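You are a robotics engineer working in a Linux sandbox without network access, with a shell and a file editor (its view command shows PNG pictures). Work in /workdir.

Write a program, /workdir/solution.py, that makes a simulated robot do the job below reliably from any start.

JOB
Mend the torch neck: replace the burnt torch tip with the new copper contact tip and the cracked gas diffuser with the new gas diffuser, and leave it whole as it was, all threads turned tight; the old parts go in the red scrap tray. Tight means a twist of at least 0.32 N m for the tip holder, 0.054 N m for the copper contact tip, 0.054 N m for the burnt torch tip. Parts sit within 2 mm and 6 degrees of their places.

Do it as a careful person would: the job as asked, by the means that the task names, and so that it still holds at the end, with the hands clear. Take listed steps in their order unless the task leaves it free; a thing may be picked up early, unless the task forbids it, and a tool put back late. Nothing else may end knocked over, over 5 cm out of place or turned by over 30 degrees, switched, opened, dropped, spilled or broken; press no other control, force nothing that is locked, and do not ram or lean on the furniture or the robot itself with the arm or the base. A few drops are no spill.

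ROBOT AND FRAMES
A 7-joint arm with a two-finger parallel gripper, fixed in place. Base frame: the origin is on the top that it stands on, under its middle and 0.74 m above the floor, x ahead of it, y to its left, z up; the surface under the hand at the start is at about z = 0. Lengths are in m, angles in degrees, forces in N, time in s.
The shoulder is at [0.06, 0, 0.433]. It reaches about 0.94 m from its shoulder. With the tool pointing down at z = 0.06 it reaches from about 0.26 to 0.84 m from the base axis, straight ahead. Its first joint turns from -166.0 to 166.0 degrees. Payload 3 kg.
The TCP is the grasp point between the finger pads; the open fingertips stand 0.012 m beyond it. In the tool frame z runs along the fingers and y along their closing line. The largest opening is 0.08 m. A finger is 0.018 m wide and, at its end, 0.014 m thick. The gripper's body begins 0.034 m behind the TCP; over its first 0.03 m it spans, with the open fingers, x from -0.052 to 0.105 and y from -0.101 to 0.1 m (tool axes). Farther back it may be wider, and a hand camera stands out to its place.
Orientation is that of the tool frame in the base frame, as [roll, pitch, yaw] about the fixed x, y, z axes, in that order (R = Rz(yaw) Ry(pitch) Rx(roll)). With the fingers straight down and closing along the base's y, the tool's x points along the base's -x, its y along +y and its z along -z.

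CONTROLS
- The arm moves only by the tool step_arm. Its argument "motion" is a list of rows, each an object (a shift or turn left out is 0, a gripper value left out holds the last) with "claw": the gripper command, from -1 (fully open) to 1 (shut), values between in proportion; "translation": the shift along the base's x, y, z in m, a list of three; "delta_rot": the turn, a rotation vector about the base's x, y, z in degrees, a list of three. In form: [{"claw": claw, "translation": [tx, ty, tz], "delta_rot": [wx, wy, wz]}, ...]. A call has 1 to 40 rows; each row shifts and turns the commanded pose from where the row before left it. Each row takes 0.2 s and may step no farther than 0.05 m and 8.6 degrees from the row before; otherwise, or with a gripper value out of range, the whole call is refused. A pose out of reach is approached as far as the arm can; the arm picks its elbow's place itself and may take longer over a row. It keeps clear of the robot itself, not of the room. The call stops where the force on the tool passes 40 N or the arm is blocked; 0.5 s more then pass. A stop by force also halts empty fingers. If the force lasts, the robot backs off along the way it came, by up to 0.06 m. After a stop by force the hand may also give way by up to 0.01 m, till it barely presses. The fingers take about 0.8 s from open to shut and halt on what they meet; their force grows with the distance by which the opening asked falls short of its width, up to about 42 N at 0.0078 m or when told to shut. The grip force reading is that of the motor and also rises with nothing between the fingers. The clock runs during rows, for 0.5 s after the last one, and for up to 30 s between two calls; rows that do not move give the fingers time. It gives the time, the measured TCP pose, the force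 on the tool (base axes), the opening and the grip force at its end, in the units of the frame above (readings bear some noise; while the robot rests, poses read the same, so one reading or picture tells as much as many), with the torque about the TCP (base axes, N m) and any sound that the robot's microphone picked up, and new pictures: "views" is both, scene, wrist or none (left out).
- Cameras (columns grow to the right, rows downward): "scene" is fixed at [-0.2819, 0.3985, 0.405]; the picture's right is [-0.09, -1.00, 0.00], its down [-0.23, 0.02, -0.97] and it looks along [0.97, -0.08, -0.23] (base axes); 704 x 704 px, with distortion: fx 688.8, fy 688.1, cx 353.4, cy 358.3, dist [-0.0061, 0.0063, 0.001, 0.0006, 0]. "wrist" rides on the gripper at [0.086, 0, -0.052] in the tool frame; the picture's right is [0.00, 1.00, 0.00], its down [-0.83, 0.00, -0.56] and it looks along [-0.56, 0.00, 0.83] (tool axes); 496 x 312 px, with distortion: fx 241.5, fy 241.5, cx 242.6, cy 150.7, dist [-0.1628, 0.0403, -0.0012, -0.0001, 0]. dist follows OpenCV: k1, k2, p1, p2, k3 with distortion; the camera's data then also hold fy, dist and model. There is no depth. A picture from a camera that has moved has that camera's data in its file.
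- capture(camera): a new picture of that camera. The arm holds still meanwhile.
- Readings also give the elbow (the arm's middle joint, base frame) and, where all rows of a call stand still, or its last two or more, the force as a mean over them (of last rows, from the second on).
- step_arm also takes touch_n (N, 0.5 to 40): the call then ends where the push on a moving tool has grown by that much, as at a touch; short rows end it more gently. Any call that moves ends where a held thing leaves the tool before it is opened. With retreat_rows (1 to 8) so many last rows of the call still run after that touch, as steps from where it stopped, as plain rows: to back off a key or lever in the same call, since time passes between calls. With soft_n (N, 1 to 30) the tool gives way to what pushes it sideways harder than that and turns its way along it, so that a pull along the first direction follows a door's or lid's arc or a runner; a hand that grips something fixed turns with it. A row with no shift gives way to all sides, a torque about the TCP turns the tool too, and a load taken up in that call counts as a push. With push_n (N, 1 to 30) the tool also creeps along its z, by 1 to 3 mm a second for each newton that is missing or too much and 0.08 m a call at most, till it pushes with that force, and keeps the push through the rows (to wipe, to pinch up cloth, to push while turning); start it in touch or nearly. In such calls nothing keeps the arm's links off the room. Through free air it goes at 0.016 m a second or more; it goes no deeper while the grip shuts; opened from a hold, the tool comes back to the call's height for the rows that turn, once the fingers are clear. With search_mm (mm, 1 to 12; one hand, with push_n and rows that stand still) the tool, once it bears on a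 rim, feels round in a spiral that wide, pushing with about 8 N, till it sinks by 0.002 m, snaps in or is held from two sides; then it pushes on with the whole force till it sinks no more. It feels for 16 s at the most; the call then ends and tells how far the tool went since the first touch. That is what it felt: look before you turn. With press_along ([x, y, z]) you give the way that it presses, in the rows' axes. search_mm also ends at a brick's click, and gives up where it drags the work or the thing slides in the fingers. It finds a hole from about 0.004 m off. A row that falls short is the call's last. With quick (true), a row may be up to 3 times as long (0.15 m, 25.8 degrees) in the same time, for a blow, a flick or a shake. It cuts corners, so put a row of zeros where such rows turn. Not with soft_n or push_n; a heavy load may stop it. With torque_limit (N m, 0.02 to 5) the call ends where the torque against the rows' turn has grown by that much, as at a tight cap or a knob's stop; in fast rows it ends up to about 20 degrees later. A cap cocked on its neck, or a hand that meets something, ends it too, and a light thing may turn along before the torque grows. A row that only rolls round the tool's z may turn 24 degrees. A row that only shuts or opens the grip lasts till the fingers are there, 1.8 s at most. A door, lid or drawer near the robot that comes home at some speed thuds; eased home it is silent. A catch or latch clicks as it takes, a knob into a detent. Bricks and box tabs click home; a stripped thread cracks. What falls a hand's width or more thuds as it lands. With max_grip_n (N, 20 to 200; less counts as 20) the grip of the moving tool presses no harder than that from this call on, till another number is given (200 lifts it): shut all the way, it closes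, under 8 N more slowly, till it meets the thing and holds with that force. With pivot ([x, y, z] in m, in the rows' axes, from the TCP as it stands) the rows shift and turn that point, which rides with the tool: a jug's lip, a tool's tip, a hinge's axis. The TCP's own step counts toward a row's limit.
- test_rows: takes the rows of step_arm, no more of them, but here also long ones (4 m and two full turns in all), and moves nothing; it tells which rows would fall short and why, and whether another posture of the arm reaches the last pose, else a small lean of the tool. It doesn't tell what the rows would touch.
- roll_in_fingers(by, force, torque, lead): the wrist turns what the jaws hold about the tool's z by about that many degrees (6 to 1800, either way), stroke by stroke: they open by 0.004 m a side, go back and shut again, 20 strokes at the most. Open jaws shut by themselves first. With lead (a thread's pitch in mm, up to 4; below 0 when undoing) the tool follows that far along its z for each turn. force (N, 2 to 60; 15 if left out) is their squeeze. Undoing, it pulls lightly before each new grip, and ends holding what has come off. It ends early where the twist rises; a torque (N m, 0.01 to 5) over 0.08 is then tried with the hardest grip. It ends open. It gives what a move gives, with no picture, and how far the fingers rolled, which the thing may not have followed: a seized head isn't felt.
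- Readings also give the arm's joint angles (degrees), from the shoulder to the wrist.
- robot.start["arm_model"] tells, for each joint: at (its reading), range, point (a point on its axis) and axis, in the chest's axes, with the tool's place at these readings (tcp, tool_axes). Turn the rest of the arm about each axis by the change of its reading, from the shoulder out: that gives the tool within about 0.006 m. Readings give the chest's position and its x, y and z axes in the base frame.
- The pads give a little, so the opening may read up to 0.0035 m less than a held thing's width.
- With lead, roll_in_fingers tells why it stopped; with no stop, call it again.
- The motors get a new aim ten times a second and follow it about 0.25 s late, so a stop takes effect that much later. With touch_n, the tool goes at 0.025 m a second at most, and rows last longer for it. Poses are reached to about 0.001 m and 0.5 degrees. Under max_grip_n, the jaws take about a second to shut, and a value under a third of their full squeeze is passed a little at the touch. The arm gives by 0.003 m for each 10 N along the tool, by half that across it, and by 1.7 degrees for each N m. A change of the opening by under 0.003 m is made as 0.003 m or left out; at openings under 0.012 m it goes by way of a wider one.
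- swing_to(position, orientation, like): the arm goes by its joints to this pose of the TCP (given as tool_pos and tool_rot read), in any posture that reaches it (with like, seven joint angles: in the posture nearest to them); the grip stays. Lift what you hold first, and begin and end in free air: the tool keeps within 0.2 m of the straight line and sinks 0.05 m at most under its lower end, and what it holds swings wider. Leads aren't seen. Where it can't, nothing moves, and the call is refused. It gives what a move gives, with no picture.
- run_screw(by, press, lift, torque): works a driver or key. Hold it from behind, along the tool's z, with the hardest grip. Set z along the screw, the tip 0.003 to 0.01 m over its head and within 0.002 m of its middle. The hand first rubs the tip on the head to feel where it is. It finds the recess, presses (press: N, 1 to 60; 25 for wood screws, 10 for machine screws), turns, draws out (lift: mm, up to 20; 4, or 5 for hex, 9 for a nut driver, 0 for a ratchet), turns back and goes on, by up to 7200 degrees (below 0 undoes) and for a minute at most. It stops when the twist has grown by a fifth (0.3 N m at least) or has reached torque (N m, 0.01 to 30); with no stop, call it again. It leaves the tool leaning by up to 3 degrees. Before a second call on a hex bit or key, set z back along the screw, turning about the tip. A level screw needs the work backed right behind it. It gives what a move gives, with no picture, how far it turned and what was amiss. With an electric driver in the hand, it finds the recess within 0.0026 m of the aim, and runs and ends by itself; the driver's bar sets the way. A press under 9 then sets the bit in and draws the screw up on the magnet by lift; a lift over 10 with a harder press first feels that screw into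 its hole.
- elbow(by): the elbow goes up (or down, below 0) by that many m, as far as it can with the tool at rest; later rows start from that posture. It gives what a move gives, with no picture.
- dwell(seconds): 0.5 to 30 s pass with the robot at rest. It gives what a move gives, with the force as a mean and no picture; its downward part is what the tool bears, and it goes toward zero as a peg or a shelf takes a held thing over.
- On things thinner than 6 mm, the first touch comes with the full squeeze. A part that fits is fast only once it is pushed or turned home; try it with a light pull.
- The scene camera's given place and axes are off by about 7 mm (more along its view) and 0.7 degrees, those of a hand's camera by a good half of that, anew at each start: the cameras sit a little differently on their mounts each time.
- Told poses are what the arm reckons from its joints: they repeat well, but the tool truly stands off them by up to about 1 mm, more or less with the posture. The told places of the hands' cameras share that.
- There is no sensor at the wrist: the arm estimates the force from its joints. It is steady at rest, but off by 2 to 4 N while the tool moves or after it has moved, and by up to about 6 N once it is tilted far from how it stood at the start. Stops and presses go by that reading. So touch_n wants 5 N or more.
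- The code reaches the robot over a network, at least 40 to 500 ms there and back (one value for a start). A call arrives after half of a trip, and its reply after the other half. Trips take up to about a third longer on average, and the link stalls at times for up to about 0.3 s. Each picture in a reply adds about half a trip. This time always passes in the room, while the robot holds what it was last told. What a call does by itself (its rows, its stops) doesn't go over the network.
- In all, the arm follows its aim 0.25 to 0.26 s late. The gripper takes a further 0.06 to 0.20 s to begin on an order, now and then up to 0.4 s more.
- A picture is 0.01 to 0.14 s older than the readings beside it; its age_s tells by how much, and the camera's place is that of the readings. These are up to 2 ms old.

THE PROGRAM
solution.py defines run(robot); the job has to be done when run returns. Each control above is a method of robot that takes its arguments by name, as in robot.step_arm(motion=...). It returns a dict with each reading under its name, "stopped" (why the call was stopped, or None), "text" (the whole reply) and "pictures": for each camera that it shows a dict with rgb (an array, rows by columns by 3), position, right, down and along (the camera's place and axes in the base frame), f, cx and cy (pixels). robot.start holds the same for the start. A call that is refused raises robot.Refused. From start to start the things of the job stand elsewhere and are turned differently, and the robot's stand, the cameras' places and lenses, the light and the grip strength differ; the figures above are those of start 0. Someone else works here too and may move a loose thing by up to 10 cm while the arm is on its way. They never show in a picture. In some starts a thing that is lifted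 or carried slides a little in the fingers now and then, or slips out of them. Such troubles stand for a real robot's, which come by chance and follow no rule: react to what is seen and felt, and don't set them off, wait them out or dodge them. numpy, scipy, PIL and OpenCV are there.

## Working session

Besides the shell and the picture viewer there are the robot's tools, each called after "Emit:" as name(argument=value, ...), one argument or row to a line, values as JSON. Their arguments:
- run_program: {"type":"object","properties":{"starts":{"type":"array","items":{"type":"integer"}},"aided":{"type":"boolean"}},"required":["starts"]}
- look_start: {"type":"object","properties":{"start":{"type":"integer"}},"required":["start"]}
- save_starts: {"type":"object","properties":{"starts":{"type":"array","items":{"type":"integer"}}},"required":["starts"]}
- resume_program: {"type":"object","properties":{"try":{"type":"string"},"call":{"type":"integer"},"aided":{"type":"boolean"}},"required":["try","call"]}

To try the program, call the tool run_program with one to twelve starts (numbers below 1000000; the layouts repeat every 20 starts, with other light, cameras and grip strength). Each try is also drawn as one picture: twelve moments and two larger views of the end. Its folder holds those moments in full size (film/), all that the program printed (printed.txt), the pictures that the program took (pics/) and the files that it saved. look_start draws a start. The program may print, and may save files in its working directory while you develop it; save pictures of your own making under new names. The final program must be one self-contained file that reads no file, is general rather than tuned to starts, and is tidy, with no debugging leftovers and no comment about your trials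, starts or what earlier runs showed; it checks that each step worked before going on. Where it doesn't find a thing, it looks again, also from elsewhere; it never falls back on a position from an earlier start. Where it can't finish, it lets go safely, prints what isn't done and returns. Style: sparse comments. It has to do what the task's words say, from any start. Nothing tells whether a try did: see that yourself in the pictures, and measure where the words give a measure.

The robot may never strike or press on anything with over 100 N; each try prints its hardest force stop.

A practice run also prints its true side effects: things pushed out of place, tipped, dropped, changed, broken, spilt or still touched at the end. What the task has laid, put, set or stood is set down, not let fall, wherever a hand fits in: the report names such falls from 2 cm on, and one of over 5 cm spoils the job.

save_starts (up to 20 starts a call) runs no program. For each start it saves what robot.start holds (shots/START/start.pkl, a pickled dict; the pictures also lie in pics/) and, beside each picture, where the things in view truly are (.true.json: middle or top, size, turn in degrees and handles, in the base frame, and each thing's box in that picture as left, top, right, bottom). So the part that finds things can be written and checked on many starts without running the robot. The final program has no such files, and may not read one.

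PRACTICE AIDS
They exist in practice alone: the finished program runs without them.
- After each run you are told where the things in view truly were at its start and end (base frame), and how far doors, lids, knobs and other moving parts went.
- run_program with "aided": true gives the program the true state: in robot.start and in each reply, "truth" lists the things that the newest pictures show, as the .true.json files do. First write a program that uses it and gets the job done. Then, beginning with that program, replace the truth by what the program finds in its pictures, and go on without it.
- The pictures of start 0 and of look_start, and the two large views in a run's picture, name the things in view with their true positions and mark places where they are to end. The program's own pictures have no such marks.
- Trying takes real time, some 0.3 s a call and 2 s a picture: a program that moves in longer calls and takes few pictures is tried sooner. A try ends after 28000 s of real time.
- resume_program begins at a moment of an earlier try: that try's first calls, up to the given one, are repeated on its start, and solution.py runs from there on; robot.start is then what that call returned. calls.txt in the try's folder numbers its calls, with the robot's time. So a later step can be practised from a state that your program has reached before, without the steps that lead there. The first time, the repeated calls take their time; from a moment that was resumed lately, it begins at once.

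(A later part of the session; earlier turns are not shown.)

```bash
cd /workdir && cat src/f_eyes.py src/g_job.py src/dbg.py
```

```text
# ---------------------------------------------------------------- looking

CAMERA, SIGHT = np.array([0.086, 0, -0.052]), np.array([-0.56, 0, 0.83])
NOZZLE_TOP, NOZZLE_BORE = 0.14, (0.0076, 0.0103)


class Eyes:
    def __init__(self, robot, arm):
        self.robot, self.arm = robot, arm
        self.fix = np.zeros(6)
        self.overviews = []
        self.torch = self.tray = None

    def look(self):
        picture = self.robot.capture(camera="wrist")["pictures"]["wrist"]
        return View(picture, self.fix, (self.arm.place, self.arm.axes, self.arm.width))

    def look_down(self, place, beyond, pitch):
        way = bearing(place - self.arm.model.points[0])
        for less in (0, 0.04, 0.08):
            if self.arm.go(at_height(place + (beyond - less) * heading(way), 0.36), tool_axes(way, pitch)):
                return [self.look()]
        return []

    def look_at(self, target, nearest, earlier=(), ignore=()):
        """Takes a picture of target from an open side unlike the earlier ones; None if there is none."""
        arm = self.arm
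        yaw, pitch, distance = grid(range(0, 360, 20), (15, 0, 30, -15), nearest + np.array([0, 0.03, 0.07, 0.13, 0.2])).T
        axes = np.array([tool_axes(*angles) for angles in zip(yaw, pitch)])
        sights = axes @ SIGHT
        places = target - distance[:, None] * sights - axes @ CAMERA
        room, gaps = arm.ease(places, axes)
        gaps = np.minimum(gaps, clearance(fingers_at(places, axes, arm.width), arm.obstacles()))
        rays = target - np.linspace(0.03, distance, 30, axis=1)[..., None] * sights[:, None]
        open_view = clearance(np.dstack([rays, 0 * rays[..., 0]]), arm.obstacles(("bench", *ignore)), 0.025)
        cost = (20 * distance + np.abs(pitch - 10) / 60 + 150 * (0.025 - open_view) + 5 / np.maximum(room, 1)
                + np.abs(wrap(yaw - bearing(arm.axes[:, 0]))) / 150)
        for view in earlier:
            cost += 3 * np.maximum(0, 1 - norm(sights - unit(target - view.place)) / 0.5)
        some = np.flatnonzero((room > 5) & (gaps > 0.012) & (open_view > 0.003))
        for i in some[np.argsort(cost[some])][:12]:
            if arm.go(places[i], axes[i]):
                return self.look()
        return None

    def survey(self):
        """Finds the torch and what stands round it, and the error of the hand camera's mount."""
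        arm = self.arm
        arm.solids["unseen"] = [Solid((0, 0, 0), (3, 3, 0.28))]
        if arm.place[2] < 0.36:
            arm.move(at_height(arm.place, 0.36), step=0.03)
        sweep = list(0.56 * heading(np.array([20, 60, -20, -60, 100, -100])))
        for guess in torch_guesses(View(self.robot.start["pictures"]["scene"])) + sweep:
            found = [place for view in self.look_down(guess, 0.06, 30) for place in torch_guesses(view)]
            views = self.look_down(found[0], -0.04, 12) if found else []
            top, score = find_ring(views[0], at_height(found[0], NOZZLE_TOP), *NOZZLE_BORE, 0.04) if views else (0, 0)
            if score > 0.2:
                break
        else:
            raise Failed("the torch was not found")
        self.torch = at_height(top, 0)
        self.overviews = views + self.look_down(top, 0.06, 30) + self.look_down(top, 0.16, 40)
        self.map_fixed_things([])
        del arm.solids["unseen"]
        arm.solids["neck"] = [post(top, 0.02, 0, NOZZLE_TOP + 0.003)]
        self.map_fixed_things(self.calibrate())

    def map_fixed_things(self, close_views):
        found = {"leaflet": find_leaflet(self.overviews, self.torch),
                 "tray": find_box(self.overviews, "red", (0.075, 0.055, 0.015), self.torch),
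                 "rack": find_box(self.overviews, "blue", (0.053, 0.015, 0.008), self.torch)}
        self.arm.solids.update({name: [solid] for name, solid in found.items() if solid})
        if found["tray"] is None:
            raise Failed("the scrap tray was not found")
        self.tray = found["tray"]
        self.arm.solids["tray"] = [Solid(self.tray.centre + self.tray.axes @ shift, half, self.tray.axes) for shift, half in (
            ((0, 0, -0.013), (0.075, 0.055, 0.002)), ((0.073, 0, 0), (0.004, 0.056, 0.015)),
            ((-0.073, 0, 0), (0.004, 0.056, 0.015)), ((0, 0.053, 0), (0.076, 0.004, 0.015)),
            ((0, -0.053, 0), (0.076, 0.004, 0.015)))]
        self.arm.solids["stand"] = find_stand(self.overviews + close_views, self.torch)

    def calibrate(self):
        top = at_height(self.torch, NOZZLE_TOP)
        seen = []
        for yaw, pitch, *offset in ((0, 0, 0, 0.05, -0.11), (0, 0, 0, 0, -0.03), (270, 0, 0, 0, -0.03),
                                    (270, 0, 0, -0.05, -0.11), (225, -20, 0, 0, -0.04), (180, 0, 0, 0, -0.03),
                                    (180, 0, -0.04, 0.06, -0.1), (135, 25, 0.03, 0, -0.04), (90, 0, 0, -0.06, -0.1),
                                    (90, 0, 0, 0, -0.03)):
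            axes = tool_axes(bearing(top) + yaw, pitch)
            if self.arm.go(top + axes @ offset, axes):
                view = self.look()
                edge = trace_bore(view, find_ring(view, top, *NOZZLE_BORE, 0.02)[0], NOZZLE_BORE[0])
                if edge is not None:
                    seen.append((view, edge))
        self.fix, top, misfit = fit_mount(seen, top, NOZZLE_BORE[0]) if len(seen) > 4 else (self.fix, top, np.inf)
        if misfit > 0.8:
            raise Failed("the torch's place could not be measured")
        self.torch = at_height(top, 0)
        views = [view for view, _ in seen]
        for view in views + self.overviews:
            view.correct(self.fix)
        return views

    def shown(self, part, view):
        """The pixels of the part's colour, and those where other things may hide or mimic it."""
        apart = {"copper": ("stand", "tray", "rack"), "white": ("tray",), "dark": ("tray",)}[part.colour]
        solids = self.arm.obstacles((part.name, "bench", *apart))
        hidden = view.fingers() | view.cover([solid.corners for solid in solids], 2)
        hidden |= view.colour("yellow") | view.colour("blue")
        if part.colour == "copper":
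            hidden |= widen(view.colour("red"), 2)
        return view.colour(part.colour) & ~hidden, hidden

    def spot(self, part, views):
        """Places where the pictures show something of the part's colour and size, the likeliest first."""
        found = []
        for view in views:
            mask, hidden = self.shown(part, view)
            ground = view.colour("bench") | view.colour("red") | view.cover([self.arm.solids["stand"][0].corners])
            for blob in blobs(mask, 12):
                rows, columns = np.nonzero(blob)
                place = view.on_plane(view.straight([columns.mean(), rows.mean()]), 0.5 * (part.half + part.radius) * UP)[0]
                size = len(rows) * view.pixel_size(place) ** 2 / (4 * part.half * part.radius)
                around = widen(blob, 7) & ~widen(blob, 3) & ~hidden
                if 0.15 < size < 2.2 and 0.2 < norm(place) < 0.95 and ground[around].sum() > 0.55 * around.sum():
                    found.append((place, min(size, 0.7)))
        votes = [sum(weight for other, weight in found if norm(other - place) < 0.03) + own for place, own in found]
        places = []
        for i in np.argsort(votes)[::-1]:
            if all(norm(found[i][0] - other) > 0.03 for other in places):
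                places.append(found[i][0])
        return places

    def rims(self, part, views, centre):
        seen = []
        for view in views:
            mask, hidden = self.shown(part, view)
            reach = np.hypot(part.half, part.radius) + 0.008
            near = view.cover([post(centre, reach, max(0, centre[2] - reach), centre[2] + reach).corners])
            seen.append((view, outline(view, mask & near, view.contrast(part.colour), hidden | ~near)))
        return [(view, rim) for view, rim in seen if rim is not None]

    def bores(self, part, views, top, within):
        """The middle of an upright part's bore near top, or None."""
        seen = []
        for view in views:
            centre, score = find_ring(view, top, *part.bore, within)
            edge = trace_bore(view, centre, part.bore[0]) if score > 0.2 else None
            if edge is not None:
                seen.append((view, edge))
                guess = centre
        if len(seen) < min(2, len(views)):
            return None
        centre, misfit = fit_bore(seen, guess, part.bore[0], rise=0.004 if len(seen) > 1 else 0)
        return centre if misfit < 0.7 else None

    def fit(self, part, views, guess):
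        """Sets the part's pose from close pictures, if they agree on one."""
        top = self.bores(part, views, at_height(guess, 2 * part.half), 0.012 + part.half / 2) if part.bore else None
        if top is not None:
            part.centre, part.axis = top - part.half * UP, UP
            return True
        seen = self.rims(part, views, guess)
        if len(seen) < 2:
            return False
        spread = seen[0][0].on_plane(seen[0][1], guess)
        longest = np.linalg.svd(spread - spread.mean(0), full_matrices=False)[2][0]
        starts = [(guess, longest), (guess, np.cross(UP, longest)), (at_height(guess, part.half), UP)]
        centre, axis, misfit = min((part.fit(seen, *start) for start in starts), key=lambda fit: fit[2])
        if not part.symmetric:
            evidence = sum(np.log(part.fit([one], centre, -axis, True)[2] / part.fit([one], centre, axis, True)[2])
                           for one in seen)
            centre, axis, misfit = part.fit(seen, centre, axis if evidence > 0 else -axis)
            part.end_known = abs(evidence) > 0.6
        lowest = np.vstack(part.pieces(centre, axis))[:, 2].min()
        if misfit > (0.85 if part.colour == "copper" else 1.25) or not -0.004 < lowest < 0.045:
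            return False
        if abs(axis[2]) < 0.07 or abs(axis[2]) > 0.97:
            axis = unit(axis * ([1, 1, 0] if abs(axis[2]) < 0.07 else UP))
        part.centre, part.axis = centre, axis
        return True

    def measure(self, part, guess):
        """Goes round the part for close pictures; False if it is not there."""
        tried, views = [], []
        while len(tried) - len(views) < 3 and len(tried) < 7:
            self.arm.solids[part.name] = [post(guess, part.half + 0.005, 0, 2 * part.half if part.bore else 0.02)]
            view = self.look_at(guess, 0.105 + part.half, tried, (part.name,))
            if view is None:
                break
            tried.append(view)
            place = min(self.spot(part, [view]), key=lambda place: norm(place - guess), default=None)
            if place is None:
                continue
            if norm((place - guess)[:2]) > 0.012 + part.half / 2:
                views = []
            views.append(view)
            guess = place if len(views) == 1 else (guess + place) / 2
            if len(views) >= 3 and self.fit(part, views[-3:], guess):
                self.arm.solids[part.name] = [part.solid()]
                return True
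        del self.arm.solids[part.name]
        return False

    def locate(self, part):
        """Measures a loose part where it was last seen, or else searches the bench for it."""
        if self.arm.width < 0.06:
            self.arm.open_to(0.07)
        if part.centre is not None and self.measure(part, part.centre):
            return
        last = self.torch if part.centre is None else at_height(part.centre, 0)
        way = bearing(self.torch)
        ring = [self.torch + reach * heading(way + angle) for reach in (0.18, 0.32) for angle in range(0, 360, 60)]
        for target in [last, self.torch] + sorted(ring, key=lambda place: norm(place - last)):
            view = self.look_at(target, 0.3, ignore=("neck", "stand")) if 0.25 < norm(target) < 0.92 else None
            for guess in self.spot(part, [view] if view else [])[:2]:
                if self.measure(part, guess):
                    return
        raise Failed(f"the {part.name} was not found")

    def still_there(self, part):
        """Looks from where the hand is; how far the part lies from where it was measured, or None."""
        view = self.look()
        if part.upright and part.bore:
            top = self.bores(part, [view], part.centre + part.half * UP, 0.01)
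            return None if top is None else at_height(top - part.centre, 0)
        seen = self.rims(part, [view], part.centre)
        if not seen:
            return None
        centre, axis, misfit = part.fit(seen, part.centre, part.axis, True)
        return at_height(centre - part.centre, 0) if misfit < 1.25 and norm(axis - part.axis) < 0.1 else None

    def free_spots(self, part):
        """Places on bare bench with room for the hand, the handiest first."""
        places = self.torch + grid(*[np.arange(-0.3, 0.31, 0.02)] * 2, [0])
        places = places[(norm(places) > 0.36) & (norm(places) < 0.74)]
        disc = np.vstack([reach * heading(np.arange(0, 360, 45)) for reach in (0.02, 0.05)])
        bare = np.max([view.sample(view.colour("bench") & ~view.fingers(), places[:, None] + disc, 0)
                       for view in self.overviews], 0).mean(1) > 0.95
        balls = np.stack([np.column_stack([places + height * UP, 0 * places[:, 0]]) for height in (0.02, 0.1)], 1)
        gaps = clearance(balls, self.arm.obstacles(("bench", part.name)), 0.13)
        outward = (places - self.torch) @ unit(self.torch)
        cost = 3 * (0.13 - gaps) + 0.5 * norm(places - self.torch) + 0.3 * np.abs(norm(places) - 0.52)
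        cost += np.maximum(0, 0.13 - np.abs(outward)) if part.half > 0.03 else 0
        some = np.flatnonzero(bare & (gaps > 0.04))
        return places[some[np.argsort(cost[some])]]


# ---------------------------------------------------------------- the job

HOLDER_TOP, TRAY_FLOOR, PITCH = 0.108, 0.004, 1.25
SPINS = np.arange(0, 360, 10)
TRIES = 5


class Job:
    def __init__(self, robot):
        self.robot, self.arm = robot, Arm(robot)
        self.eyes = Eyes(robot, self.arm)
        self.nozzle = Part("nozzle", "copper", NOZZLE_SHAPE, 0.101, 0.019, NOZZLE_BORE)
        self.old_tip = Part("burnt tip", "dark", TIP_SHAPE, 0.119, 0.007)
        self.new_tip = Part("new tip", "copper", TIP_SHAPE, 0.119, 0.007)
        self.old_diffuser = Part("cracked diffuser", "dark", DIFFUSER_SHAPE, 0.0965, 0.002)
        self.new_diffuser = Part("new diffuser", "white", DIFFUSER_SHAPE, 0.0965, 0.002, (0.007, 0.0105))

    def on_torch(self, height):
        return at_height(self.eyes.torch, height)

    def note(self, part, centre, axis=UP):
        part.centre, part.axis = centre, axis
        self.arm.solids[part.name] = [part.solid()]

    def prepare(self):
        self.eyes.survey()
        self.arm.solids["neck"] = [post(self.eyes.torch, 0.011, 0.04, 0.078), post(self.eyes.torch, 0.0098, 0.078, 0.087),
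                                   post(self.eyes.torch, 0.007, 0.087, HOLDER_TOP)]
        for part in (self.nozzle, self.old_tip, self.old_diffuser):
            self.note(part, self.on_torch(part.seat))
        for part in (self.new_tip, self.new_diffuser):
            for guess in self.eyes.spot(part, self.eyes.overviews)[:1]:
                self.note(part, guess)

    # Taking and putting

    def hover(self, options):
        """Brings the fingers over the first grasp that there is a way to."""
        for grasp in itertools.islice(options, 12):
            if abs(self.arm.width - grasp.opening) > 0.002:
                self.arm.open_to(grasp.opening)
            if self.arm.go(grasp.place + grasp.rise, grasp.axes, then=[grasp.place]):
                return grasp
        return None

    def descend(self, place, axes, slow=0.006, beyond=0.0):
        """Comes straight down to place, the last of it by feel; gives the height left."""
        arm = self.arm
        arm.settle(at_height(place, arm.place[2]), axes, 0.0008)
        if arm.place[2] > place[2] + slow + 0.002 and not arm.line(place + slow * UP, axes, 0.005, touch_n=10):
            arm.settle(place + slow * UP, axes)
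        if not arm.reply["stopped"]:
            arm.line(place - beyond * UP, axes, 0.001, touch_n=6)
        return arm.place[2] - place[2]

    def close_on(self, grasp):
        arm, part = self.arm, grasp.part
        if self.descend(grasp.place, grasp.axes) < 0.002:
            width = arm.shut(200)
            if -0.004 < width - 2 * part.radius < (0.002 if grasp.square else 0.07):
                del arm.solids[part.name]
                arm.load = grasp.balls()
                return True
        self.let_go(grasp)
        return False

    def let_go(self, grasp):
        self.arm.open_to(grasp.opening)
        self.arm.move(self.arm.place + grasp.rise)

    def choose(self, places, axes, costs=0.0):
        """Of these poses, those that the arm takes with ease, the best first."""
        room, gaps = self.arm.ease(places, axes)
        costs = (costs + 30 / np.maximum(room, 1) + 0.03 / np.maximum(gaps, 0.001)
                 + norm(turn_between(self.arm.axes, axes)) / 150)
        return [(places[i], axes[i]) for i in np.argsort(costs) if room[i] > 5 and gaps[i] > 0.005]

    def carry(self, poses, above):
        for place, axes in poses[:15]:
            if self.arm.go(place + above * UP, axes, then=[place]):
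                return place, axes
        raise Failed("there was no way to carry the part where it belongs")

    def put_down(self, grasp, poses):
        place, axes = self.carry(poses, 0.035)
        self.descend(place, axes, slow=0.01, beyond=0.008)
        self.note(grasp.part, self.arm.place + axes @ grasp.offset, axes @ grasp.along)
        self.let_go(grasp)

    def set_aside(self, grasp):
        """Sets the held part on free bench the way it stood or lay."""
        part, poses = grasp.part, []
        for spot in self.eyes.free_spots(part)[:40:4]:
            axis = part.axis if part.upright else unit(part.axis * [1, 1, 0])
            places, axes = grasp.poses(at_height(spot, part.half if part.upright else part.radius), axis, SPINS)
            poses += self.choose(places, axes, np.abs(wrap(bearing(axes[:, :, 0]) - bearing(-spot))) / 30)[:3]
        self.put_down(grasp, poses)

    def nudge(self, part):
        arm = self.arm
        arm.shut(200)
        for begin, end, axes in nudges(arm, part):
            if arm.go(begin + 0.02 * UP, axes, then=[begin, end]):
                if self.descend(begin, axes) < 0.003:
                    arm.line(end, axes, 0.003, touch_n=10)
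                self.note(part, part.centre + at_height(arm.place - begin, 0) * 0.8, part.axis)
                arm.move(arm.place + 0.02 * UP - 0.003 * unit(end - begin))
                return
        raise Failed(f"the {part.name} lies where the hand cannot get at it")

    def take(self, part, suits=lambda grasp: True):
        """Picks a loose part up by a grasp that suits, first moving it to free bench if there is none."""
        for _ in range(2 * TRIES):
            self.eyes.locate(part)
            options = grasps(self.arm, part)
            good = self.hover(grasp for grasp in options[:300] if suits(grasp))
            grasp = good or self.hover(iter(options))
            if grasp is None:
                self.nudge(part)
                continue
            shift = self.eyes.still_there(part)
            if shift is None or norm(shift) > 0.002:
                continue
            grasp.place = grasp.place + 0.5 * shift
            if self.close_on(grasp):
                self.arm.move(self.arm.place + grasp.rise)
                if good:
                    return grasp
                self.set_aside(grasp)
        raise Failed(f"the {part.name} could not be picked up")

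    def take_from_torch(self, part):
        """Shuts the fingers on a part that sits on the torch."""
        options = grasps(self.arm, part, ("neck", self.old_tip.name, self.old_diffuser.name))
        grasp = self.hover(grasp for grasp in options if grasp.along[2] < -0.999)
        if grasp is None or not self.close_on(grasp):
            raise Failed(f"the {part.name} could not be gripped on the torch")
        return grasp

    def lift_off(self, grasp, clear):
        part = grasp.part
        self.arm.line(self.arm.place + 0.012 * UP, step=0.002)
        self.arm.move(self.on_torch(clear + part.half + 0.01) - grasp.axes @ grasp.offset, step=0.006)

    def scrap(self, grasp):
        tray, part = self.eyes.tray, grasp.part
        poses = []
        spots = [at_height(tray.centre + tray.axes @ spot, TRAY_FLOOR + part.half)
                 for spot in grid((-0.04, 0, 0.04), (-0.015, 0.015), [0])]
        for spot in sorted(spots, key=lambda spot: abs(norm(spot) - 0.55)):
            if clearance(np.array([[*spot, 0.03]]), self.arm.obstacles(("bench", "tray"))) > 0:
                poses += self.choose(*grasp.poses(spot, part.axis, SPINS))[:3]
        self.put_down(grasp, poses)

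    def mount(self, grasp, neck_top, rest):
        """Lowers the held part onto the torch till its middle is at rest; gives the height left."""
        arm, part = self.arm, grasp.part
        above = neck_top + part.half + 0.012 - rest
        place, axes = self.carry(self.choose(*grasp.poses(self.on_torch(rest), UP, SPINS)), above)
        left = self.descend(place, axes, slow=above - 0.006, beyond=0.002)
        log("mount left", left)
        for _ in range(2):
            if left < 0.001 or (part is self.nozzle and left < 0.012):
                break
            arm.stay(3, push_n=8, search_mm=4, press_along=[0, 0, -1])
            left = arm.place[2] - place[2]
            log("after search", left)
        return left

    def mountable(self, grasp):
        part = grasp.part
        return (grasp.square and part.end_known
                and len(self.choose(*grasp.poses(self.on_torch(part.seat + 0.005), UP, SPINS))) > 2)

    def feel_top(self, height):
        arm = self.arm
        arm.shut(200)
        top = self.on_torch(height + FINGER_END)
        axes = np.array([tool_axes(yaw) for yaw in SPINS])
        place, axes = self.carry(self.choose(np.tile(top, (len(axes), 1)), axes), 0.02)
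        left = self.descend(place, axes, slow=0.012, beyond=0.006)
        arm.move(place + 0.02 * UP)
        log("felt", height, left)
        return left

    def roll(self, by, **options):
        self.arm.load = np.zeros((0, 4))
        reply = self.robot.roll_in_fingers(by=by, lead=np.sign(by) * PITCH, **options)
        return self.arm.read(reply, 1)["stopped"] or ""

    # The steps

    def remove_nozzle(self):
        grasp = self.take_from_torch(self.nozzle)
        self.lift_off(grasp, 0.138)
        self.set_aside(grasp)

    def remove_tip(self):
        self.feel_top(0.138)
        grasp = self.take_from_torch(self.old_tip)
        for _ in range(TRIES):
            if "come off" in self.roll(-900, force=20):
                break
        else:
            raise Failed("the burnt tip did not come off")
        grasp = Grasp(self.old_tip, self.arm.place, self.arm.axes, grasp.opening)
        grasp.offset = np.array([0, 0, self.old_tip.hold])
        self.arm.shut(200)
        self.arm.load = grasp.balls()
        self.arm.move(at_height(self.arm.place, HOLDER_TOP + 0.04), step=0.004)
        self.scrap(grasp)

    def remove_diffuser(self):
        grasp = self.take_from_torch(self.old_diffuser)
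        self.lift_off(grasp, HOLDER_TOP)
        self.scrap(grasp)

    def fit_diffuser(self):
        part = self.new_diffuser
        grasp = self.take(part, self.mountable)
        self.mount(grasp, HOLDER_TOP, part.seat)
        self.let_go(grasp)
        self.note(part, self.on_torch(part.seat))

    def fit_tip(self):
        part = self.new_tip
        grasp = self.take(part, self.mountable)
        self.mount(grasp, HOLDER_TOP, 0.124)
        self.let_go(grasp)
        self.note(part, self.on_torch(0.124))
        grasp = self.take_from_torch(part)
        for _ in range(TRIES):
            if "twist" in self.roll(900, force=15, torque=0.1):
                break
        self.let_go(grasp)
        self.note(part, self.on_torch(part.seat))
        self.feel_top(0.138)

    def fit_nozzle(self):
        part = self.nozzle
        grasp = self.take(part, self.mountable)
        self.mount(grasp, 0.138, part.seat)
        for force in (10, 20, 30):
            self.arm.stay(8, push_n=force, press_along=[0, 0, -1])
        self.let_go(grasp)
        self.note(part, self.on_torch(part.seat))
        self.feel_top(NOZZLE_TOP)


def run(robot):
    job = Job(robot)
    for step in (job.prepare, job.remove_nozzle, job.remove_tip, job.remove_diffuser, job.fit_diffuser, job.fit_tip,
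                 job.fit_nozzle):
        log("=====", step.__name__)
        step()
    job.arm.move(job.arm.place + 0.08 * UP, step=0.03)


import pickle, time, builtins
_log=open('log.txt','w',buffering=1)
def log(*a): builtins.print(*a,file=_log)
_SHORT={'copper contact tip':'TIP','new gas diffuser':'DIF','copper torch nozzle':'NOZ','burnt torch tip':'otip','cracked gas diffuser':'odif'}
_last={}
def tr(r):
    for t in r.get('truth',[]):
        s='%s yaw %s tilt %s'%(t.get('centre'),t.get('yaw'),t.get('tilt'))
        if _last.get(t['name'])!=s and 'centre' in t: _last[t['name']]=s; log('     TRUE',_SHORT.get(t['name'],t['name']),s)
_read=Arm.read
def read(self,r,trust):
    skip=("joints allow a turn about the tool's z of",'mean force','t','tool_pos','tool_rot','wrist_force','torque','width','grip_force','joint angles','elbow','chest position','chest axes','stops so far')
    extra=[l[:170] for l in r['text'].split('\n') if l.split(':')[0] not in skip]
    import sys
    f=sys._getframe(1); names=[]
    while f and len(names)<6 and f.f_code.co_name!='run': names.append(f.f_code.co_name); f=f.f_back
    log('  .','>'.join(n for n in names[::-1] if n not in('send','line','<genexpr>'))[-34:],'t',r['t'],r['tool_pos'],r['tool_rot'],'F',r['wrist_force'],'w',r['width'],*extra)
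    tr(r)
    return _read(self,r,trust)
Arm.read=read
_look=Eyes.look; _n=[0]
def look(self):
    r=self.robot.capture(camera="wrist"); tr(r); _n[0]+=1; log('  look',_n[0],[round(q) for q in self.arm.joints])
    pickle.dump((r['pictures']['wrist'],self.fix,(self.arm.place,self.arm.axes,self.arm.width),r.get('truth'),self.eyes_state()),open('look%03d.pkl'%_n[0],'wb'))
    return View(r["pictures"]["wrist"], self.fix, (self.arm.place, self.arm.axes, self.arm.width))
Eyes.look=look
Eyes.eyes_state=lambda self:(self.torch,{k:[(s.centre,s.half,s.axes) for s in g] for k,g in self.arm.solids.items()})
def _wrap(cls,name,show):
    old=getattr(cls,name)
    def new(self,*a,**k):
        t0=time.time(); r=old(self,*a,**k)
        with np.printoptions(precision=4,suppress=True): log(' >',name,show(self,a,r),'%.1fs'%(time.time()-t0))
        return r
    setattr(cls,name,new)
_wrap(Eyes,'measure',lambda s,a,r:'%s %s %s %s end %s'%(a[0].name,r,a[0].centre,a[0].axis,a[0].end_known))
_wrap(Eyes,'still_there',lambda s,a,r:str(r))
_wrap(Eyes,'survey',lambda s,a,r:'%s %s'%(s.torch,s.fix))
_wrap(Job,'hover',lambda s,a,r:r and '%s off %s along %s open %.3f'%(r.part.name,r.offset,r.along,r.opening))
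```

```bash
cd /workdir && grep -v settle runs/013_start2/log.txt | cut -c1-230 | tail -75; tail -5 runs/013_start2/calls.txt | cut -c1-300; ls runs/013_start2 | head -50
```

```text
     TRUE NOZ [0.434, 0.275, 0.049] yaw 80.0 tilt 0
     TRUE NOZ [0.433, 0.275, 0.048] yaw 80.0 tilt 0
  . _nozzle>set_aside>put_down>descend t 87.3 [0.4336, 0.2743, 0.0585] [-179.9, -0.1, -144.8] F [0.7, 0.9, 1.9] w 0.0262 stopped in row 12: the force on the tool changed by as much as was asked; the commanded pose now lies on the 
     TRUE NOZ [0.433, 0.274, 0.039] yaw 80.0 tilt 0
  . aside>put_down>let_go>open_to>stay t 88.7 [0.4336, 0.2743, 0.0585] [-179.9, -0.1, -144.8] F [1.0, 1.2, 1.4] w 0.041
  . set_aside>put_down>let_go>move t 90.5 [0.4324, 0.2744, 0.1043] [-179.9, -0.1, -144.8] F [1.2, 2.0, 0.6] w 0.041
===== remove_tip
  . remove_tip>feel_top>shut>stay t 92.4 [0.4328, 0.2743, 0.1044] [-179.9, -0.1, -144.8] F [1.5, 0.9, 0.9] w 0.0
  . remove_tip>feel_top>carry>go t 95.3 [0.3533, 0.495, 0.1697] [-179.6, -0.3, -140.2] F [1.5, 0.3, 0.5] w 0.0
  . remove_tip>feel_top>descend t 96.5 [0.3532, 0.4937, 0.1624] [179.5, 0.2, -139.7] F [1.3, 0.9, -0.4] w 0.0
  . remove_tip>feel_top>descend t 102.0 [0.3535, 0.4949, 0.1509] [180.0, -0.1, -140.2] F [1.2, 1.2, 1.9] w 0.0 stopped in row 14: the force on the tool changed by as much as was asked; the commanded pose now lies on the row's line
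  . remove_tip>feel_top>move t 103.2 [0.3528, 0.494, 0.1701] [180.0, -0.1, -140.2] F [0.3, 1.3, -0.4] w 0.0
felt 0.138 0.0008999999999999841
  . _from_torch>new>hover>open_to>stay t 105.9 [0.3529, 0.4941, 0.1698] [180.0, -0.1, -140.2] F [0.4, 1.4, -0.3] w 0.0251
  . e_tip>take_from_torch>new>hover>go t 107.3 [0.353, 0.4945, 0.164] [180.0, 0.2, -134.7] F [0.1, 1.0, 1.8] w 0.0251
 > hover burnt tip off [ 0.    -0.     0.007] along [ 0.  0. -1.] open 0.025 3.8s
  . p>take_from_torch>close_on>descend t 109.5 [0.3538, 0.4948, 0.1322] [180.0, 0.1, -135.3] F [1.7, 1.2, 2.2] w 0.0251
  . p>take_from_torch>close_on>descend t 116.6 [0.3536, 0.4946, 0.1264] [180.0, 0.1, -135.3] F [0.0, 1.9, 0.1] w 0.0251
  . take_from_torch>close_on>shut>stay t 118.3 [0.3536, 0.4949, 0.1267] [-179.9, -0.2, -135.3] F [0.0, 2.1, 0.5] w 0.0108
  . remove_tip>roll t 180.3 [0.353, 0.4948, 0.1303] [179.4, -0.4, 45.9] F [-0.1, 1.1, -0.4] w 0.0192 fingers rolled: -900.0 strokes: 6
     TRUE otip [0.353, 0.495, 0.122] yaw -151.0 tilt 0
  . remove_tip>roll t 224.1 [0.3535, 0.4955, 0.1364] [179.6, -0.3, 107.1] F [0.2, 0.9, 0.5] w 0.0111 fingers rolled: -600.0 strokes: 4 stopped: it has come off its thread and is still held
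     TRUE otip [0.354, 0.495, 0.129] yaw 92.0 tilt 0
  . remove_tip>shut>stay t 225.7 [0.3533, 0.4955, 0.1367] [179.6, -0.3, 107.1] F [1.7, 0.4, -0.9] w 0.0108
  . remove_tip>move t 227.1 [0.353, 0.4954, 0.149] [179.6, -0.3, 107.1] F [0.1, 0.1, -2.0] w 0.0108
     TRUE otip [0.353, 0.495, 0.142] yaw 92.0 tilt 0
  . remove_tip>scrap>put_down>carry>go t 230.1 [0.2305, 0.3795, 0.0647] [179.4, -0.4, 67.4] F [1.7, 1.6, 1.3] w 0.0108
     TRUE otip [0.23, 0.379, 0.057] yaw 52.0 tilt 1
  . remove_tip>scrap>put_down>carry>go t 231.9 [0.2308, 0.3797, 0.065] [179.4, -0.4, 67.4] F [0.6, -0.5, -0.4] w 0.0108 out of reach, approached as far as the arm can: row 1
     TRUE otip [0.231, 0.379, 0.057] yaw 52.0 tilt 1
  . remove_tip>scrap>put_down>descend t 233.8 [0.2305, 0.3796, 0.0398] [179.7, -0.3, 67.0] F [0.6, -0.3, -1.2] w 0.0108
     TRUE otip [0.23, 0.379, 0.031] yaw 52.0 tilt 1
  . remove_tip>scrap>put_down>descend t 236.8 [0.231, 0.3799, 0.0316] [179.7, -0.3, 67.1] F [1.7, 0.6, 0.5] w 0.0108 stopped in row 11: the force on the tool changed by as much as was asked; the commanded pose now lies on the row'
     TRUE otip [0.231, 0.379, 0.023] yaw 52.0 tilt 1
  . scrap>put_down>let_go>open_to>stay t 238.2 [0.231, 0.3798, 0.0316] [179.7, -0.3, 67.1] F [1.8, 0.7, 0.1] w 0.0259
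     TRUE otip [0.231, 0.379, 0.023] yaw 52.0 tilt 0
  . scrap>put_down>let_go>move t 239.6 [0.2307, 0.3787, 0.0588] [179.6, -0.3, 67.1] F [0.8, 0.3, 0.7] w 0.0259
===== remove_diffuser
  . _from_torch>new>hover>open_to>stay t 241.6 [0.2309, 0.3795, 0.0591] [179.7, -0.3, 67.1] F [2.4, 0.6, 0.5] w 0.0348
  . fuser>take_from_torch>new>hover>go t 244.3 [0.3533, 0.495, 0.1317] [179.9, 0.3, 45.0] F [0.2, 1.7, 3.8] w 0.0348
 > hover cracked diffuser off [ 0.    -0.     0.002] along [ 0.  0. -1.] open 0.035 3.9s
  . r>take_from_torch>close_on>descend t 246.2 [0.3536, 0.4938, 0.1048] [-179.8, -0.3, 44.9] F [0.5, 0.4, 0.3] w 0.0348
  . r>take_from_torch>close_on>descend t 252.4 [0.3533, 0.4947, 0.0982] [179.6, 0.0, 45.0] F [0.8, 1.9, 2.2] w 0.0348
  . take_from_torch>close_on>shut>stay t 254.4 [0.3533, 0.4947, 0.0983] [179.6, 0.0, 45.0] F [0.2, 2.1, 2.1] w 0.0203
  . remove_diffuser>lift_off t 256.5 [0.3536, 0.4944, 0.11] [179.6, 0.0, 44.9] F [0.0, 1.4, 0.4] w 0.0203
  . remove_diffuser>lift_off>move t 258.1 [0.3533, 0.4947, 0.1298] [179.6, 0.0, 45.0] F [1.3, 1.3, -1.5] w 0.0203
  . e_diffuser>scrap>put_down>carry>go t 261.6 [0.2019, 0.3516, 0.0505] [-179.8, -0.2, 45.0] F [1.0, 0.8, 2.4] w 0.0203
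  . ve_diffuser>scrap>put_down>descend t 263.6 [0.2028, 0.3516, 0.025] [-179.8, -0.2, 45.0] F [1.4, 0.1, 0.2] w 0.0203
  . ve_diffuser>scrap>put_down>descend t 268.5 [0.2024, 0.3521, 0.0162] [179.9, 0.0, 45.0] F [0.4, 0.4, 0.9] w 0.0203 stopped in row 11: the force on the tool changed by as much as was asked; the commanded pose now lies on the row
  . scrap>put_down>let_go>open_to>stay t 270.1 [0.2025, 0.3521, 0.0162] [179.9, 0.0, 45.0] F [0.7, 0.8, 1.0] w 0.0351
     TRUE otip [0.229, 0.381, 0.023] yaw 52.0 tilt 0
     TRUE red scrap tray [0.21, 0.341, 0.015] yaw 45.0 tilt 0
  . scrap>put_down>let_go>move t 271.8 [0.2026, 0.352, 0.0499] [179.9, -0.1, 45.0] F [2.9, 2.2, -0.5] w 0.0351
===== fit_diffuser
  . _diffuser>take>locate>open_to>stay t 273.4 [0.2026, 0.3516, 0.05] [179.9, 0.0, 45.0] F [1.7, 1.8, 0.2] w 0.0702
  . locate>new>measure>look_at>go t 277.4 [0.4052, 0.5851, 0.0475] [179.8, -15.0, 39.9] F [1.9, 0.1, 0.6] w 0.0702
  look 15 [50, 57, 8, 96, -41, 16, -128]
  . locate>new>measure>look_at>go t 280.1 [0.4202, 0.5984, 0.0569] [-179.9, 15.1, 40.3] F [0.2, 0.9, 0.3] w 0.0702
     TRUE neck insulator [0.353, 0.495, 0.07] yaw 45.0 tilt 0
  look 16 [42, 72, 25, 63, -22, 65, -154]
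  . locate>new>measure>look_at>go t 283.9 [0.4076, 0.613, 0.0525] [179.9, -0.1, -20.3] F [1.0, 0.6, -0.5] w 0.0702
  look 17 [51, 62, 11, 81, -16, 39, -91]
 > measure new diffuser True [0.4301 0.6063 0.0087] [0. 0. 1.] end True 13.4s
  . take>new>hover>open_to>stay t 286.8 [0.4075, 0.6131, 0.0526] [179.9, -0.1, -20.1] F [1.1, 0.1, -0.5] w 0.0351
  . fit_diffuser>take>new>hover>go t 288.6 [0.4296, 0.6062, 0.0439] [179.7, -0.1, 0.2] F [0.5, 0.7, 2.3] w 0.0351
 > hover new diffuser off [ 0.    -0.     0.004] along [ 0.  0. -1.] open 0.035 2.8s
  look 18 [47, 65, 14, 78, -21, 40, -111]
 > still_there [-0.0003  0.0001  0.    ] 1.5s
  . fit_diffuser>take>close_on>descend t 291.1 [0.4303, 0.6062, 0.0189] [-179.7, 0.1, 0.1] F [0.1, 2.0, -0.1] w 0.0351
  . fit_diffuser>take>close_on>descend t 295.2 [0.4299, 0.6068, 0.0125] [-180.0, -0.1, 0.0] F [1.2, -0.1, 2.6] w 0.0351
  . t_diffuser>take>close_on>shut>stay t 297.2 [0.4299, 0.6068, 0.0128] [-180.0, 0.0, 0.0] F [0.1, 2.7, 1.9] w 0.0203
  . fit_diffuser>take>move t 298.8 [0.4296, 0.6069, 0.0437] [-180.0, 0.0, 0.0] F [0.4, 1.3, 0.1] w 0.0203
     TRUE DIF [0.43, 0.607, 0.04] yaw -55.0 tilt 0
  . fit_diffuser>mount>carry>go t 301.0 [0.4152, 0.5846, 0.1799] [-179.9, -0.2, 0.0] F [-0.1, -0.6, -0.4] w 0.0 heard: thud stopped in row 7: the held thing left the tool; the commanded pose is now the measured one
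     TRUE DIF [0.448, 0.645, 0.01] yaw -6.0 tilt 179
109 293.1 s step_arm
110 295.2 s step_arm
111 297.2 s step_arm
112 298.8 s step_arm
113 301.0 s step_arm
calls.txt
film
film.png
log.txt
look001.pkl
look002.pkl
look003.pkl
look004.pkl
look005.pkl
look006.pkl
look007.pkl
look008.pkl
look009.pkl
look010.pkl
look011.pkl
look012.pkl
look013.pkl
look014.pkl
look015.pkl
look016.pkl
look017.pkl
look018.pkl
pics
printed.txt
solution.py
```

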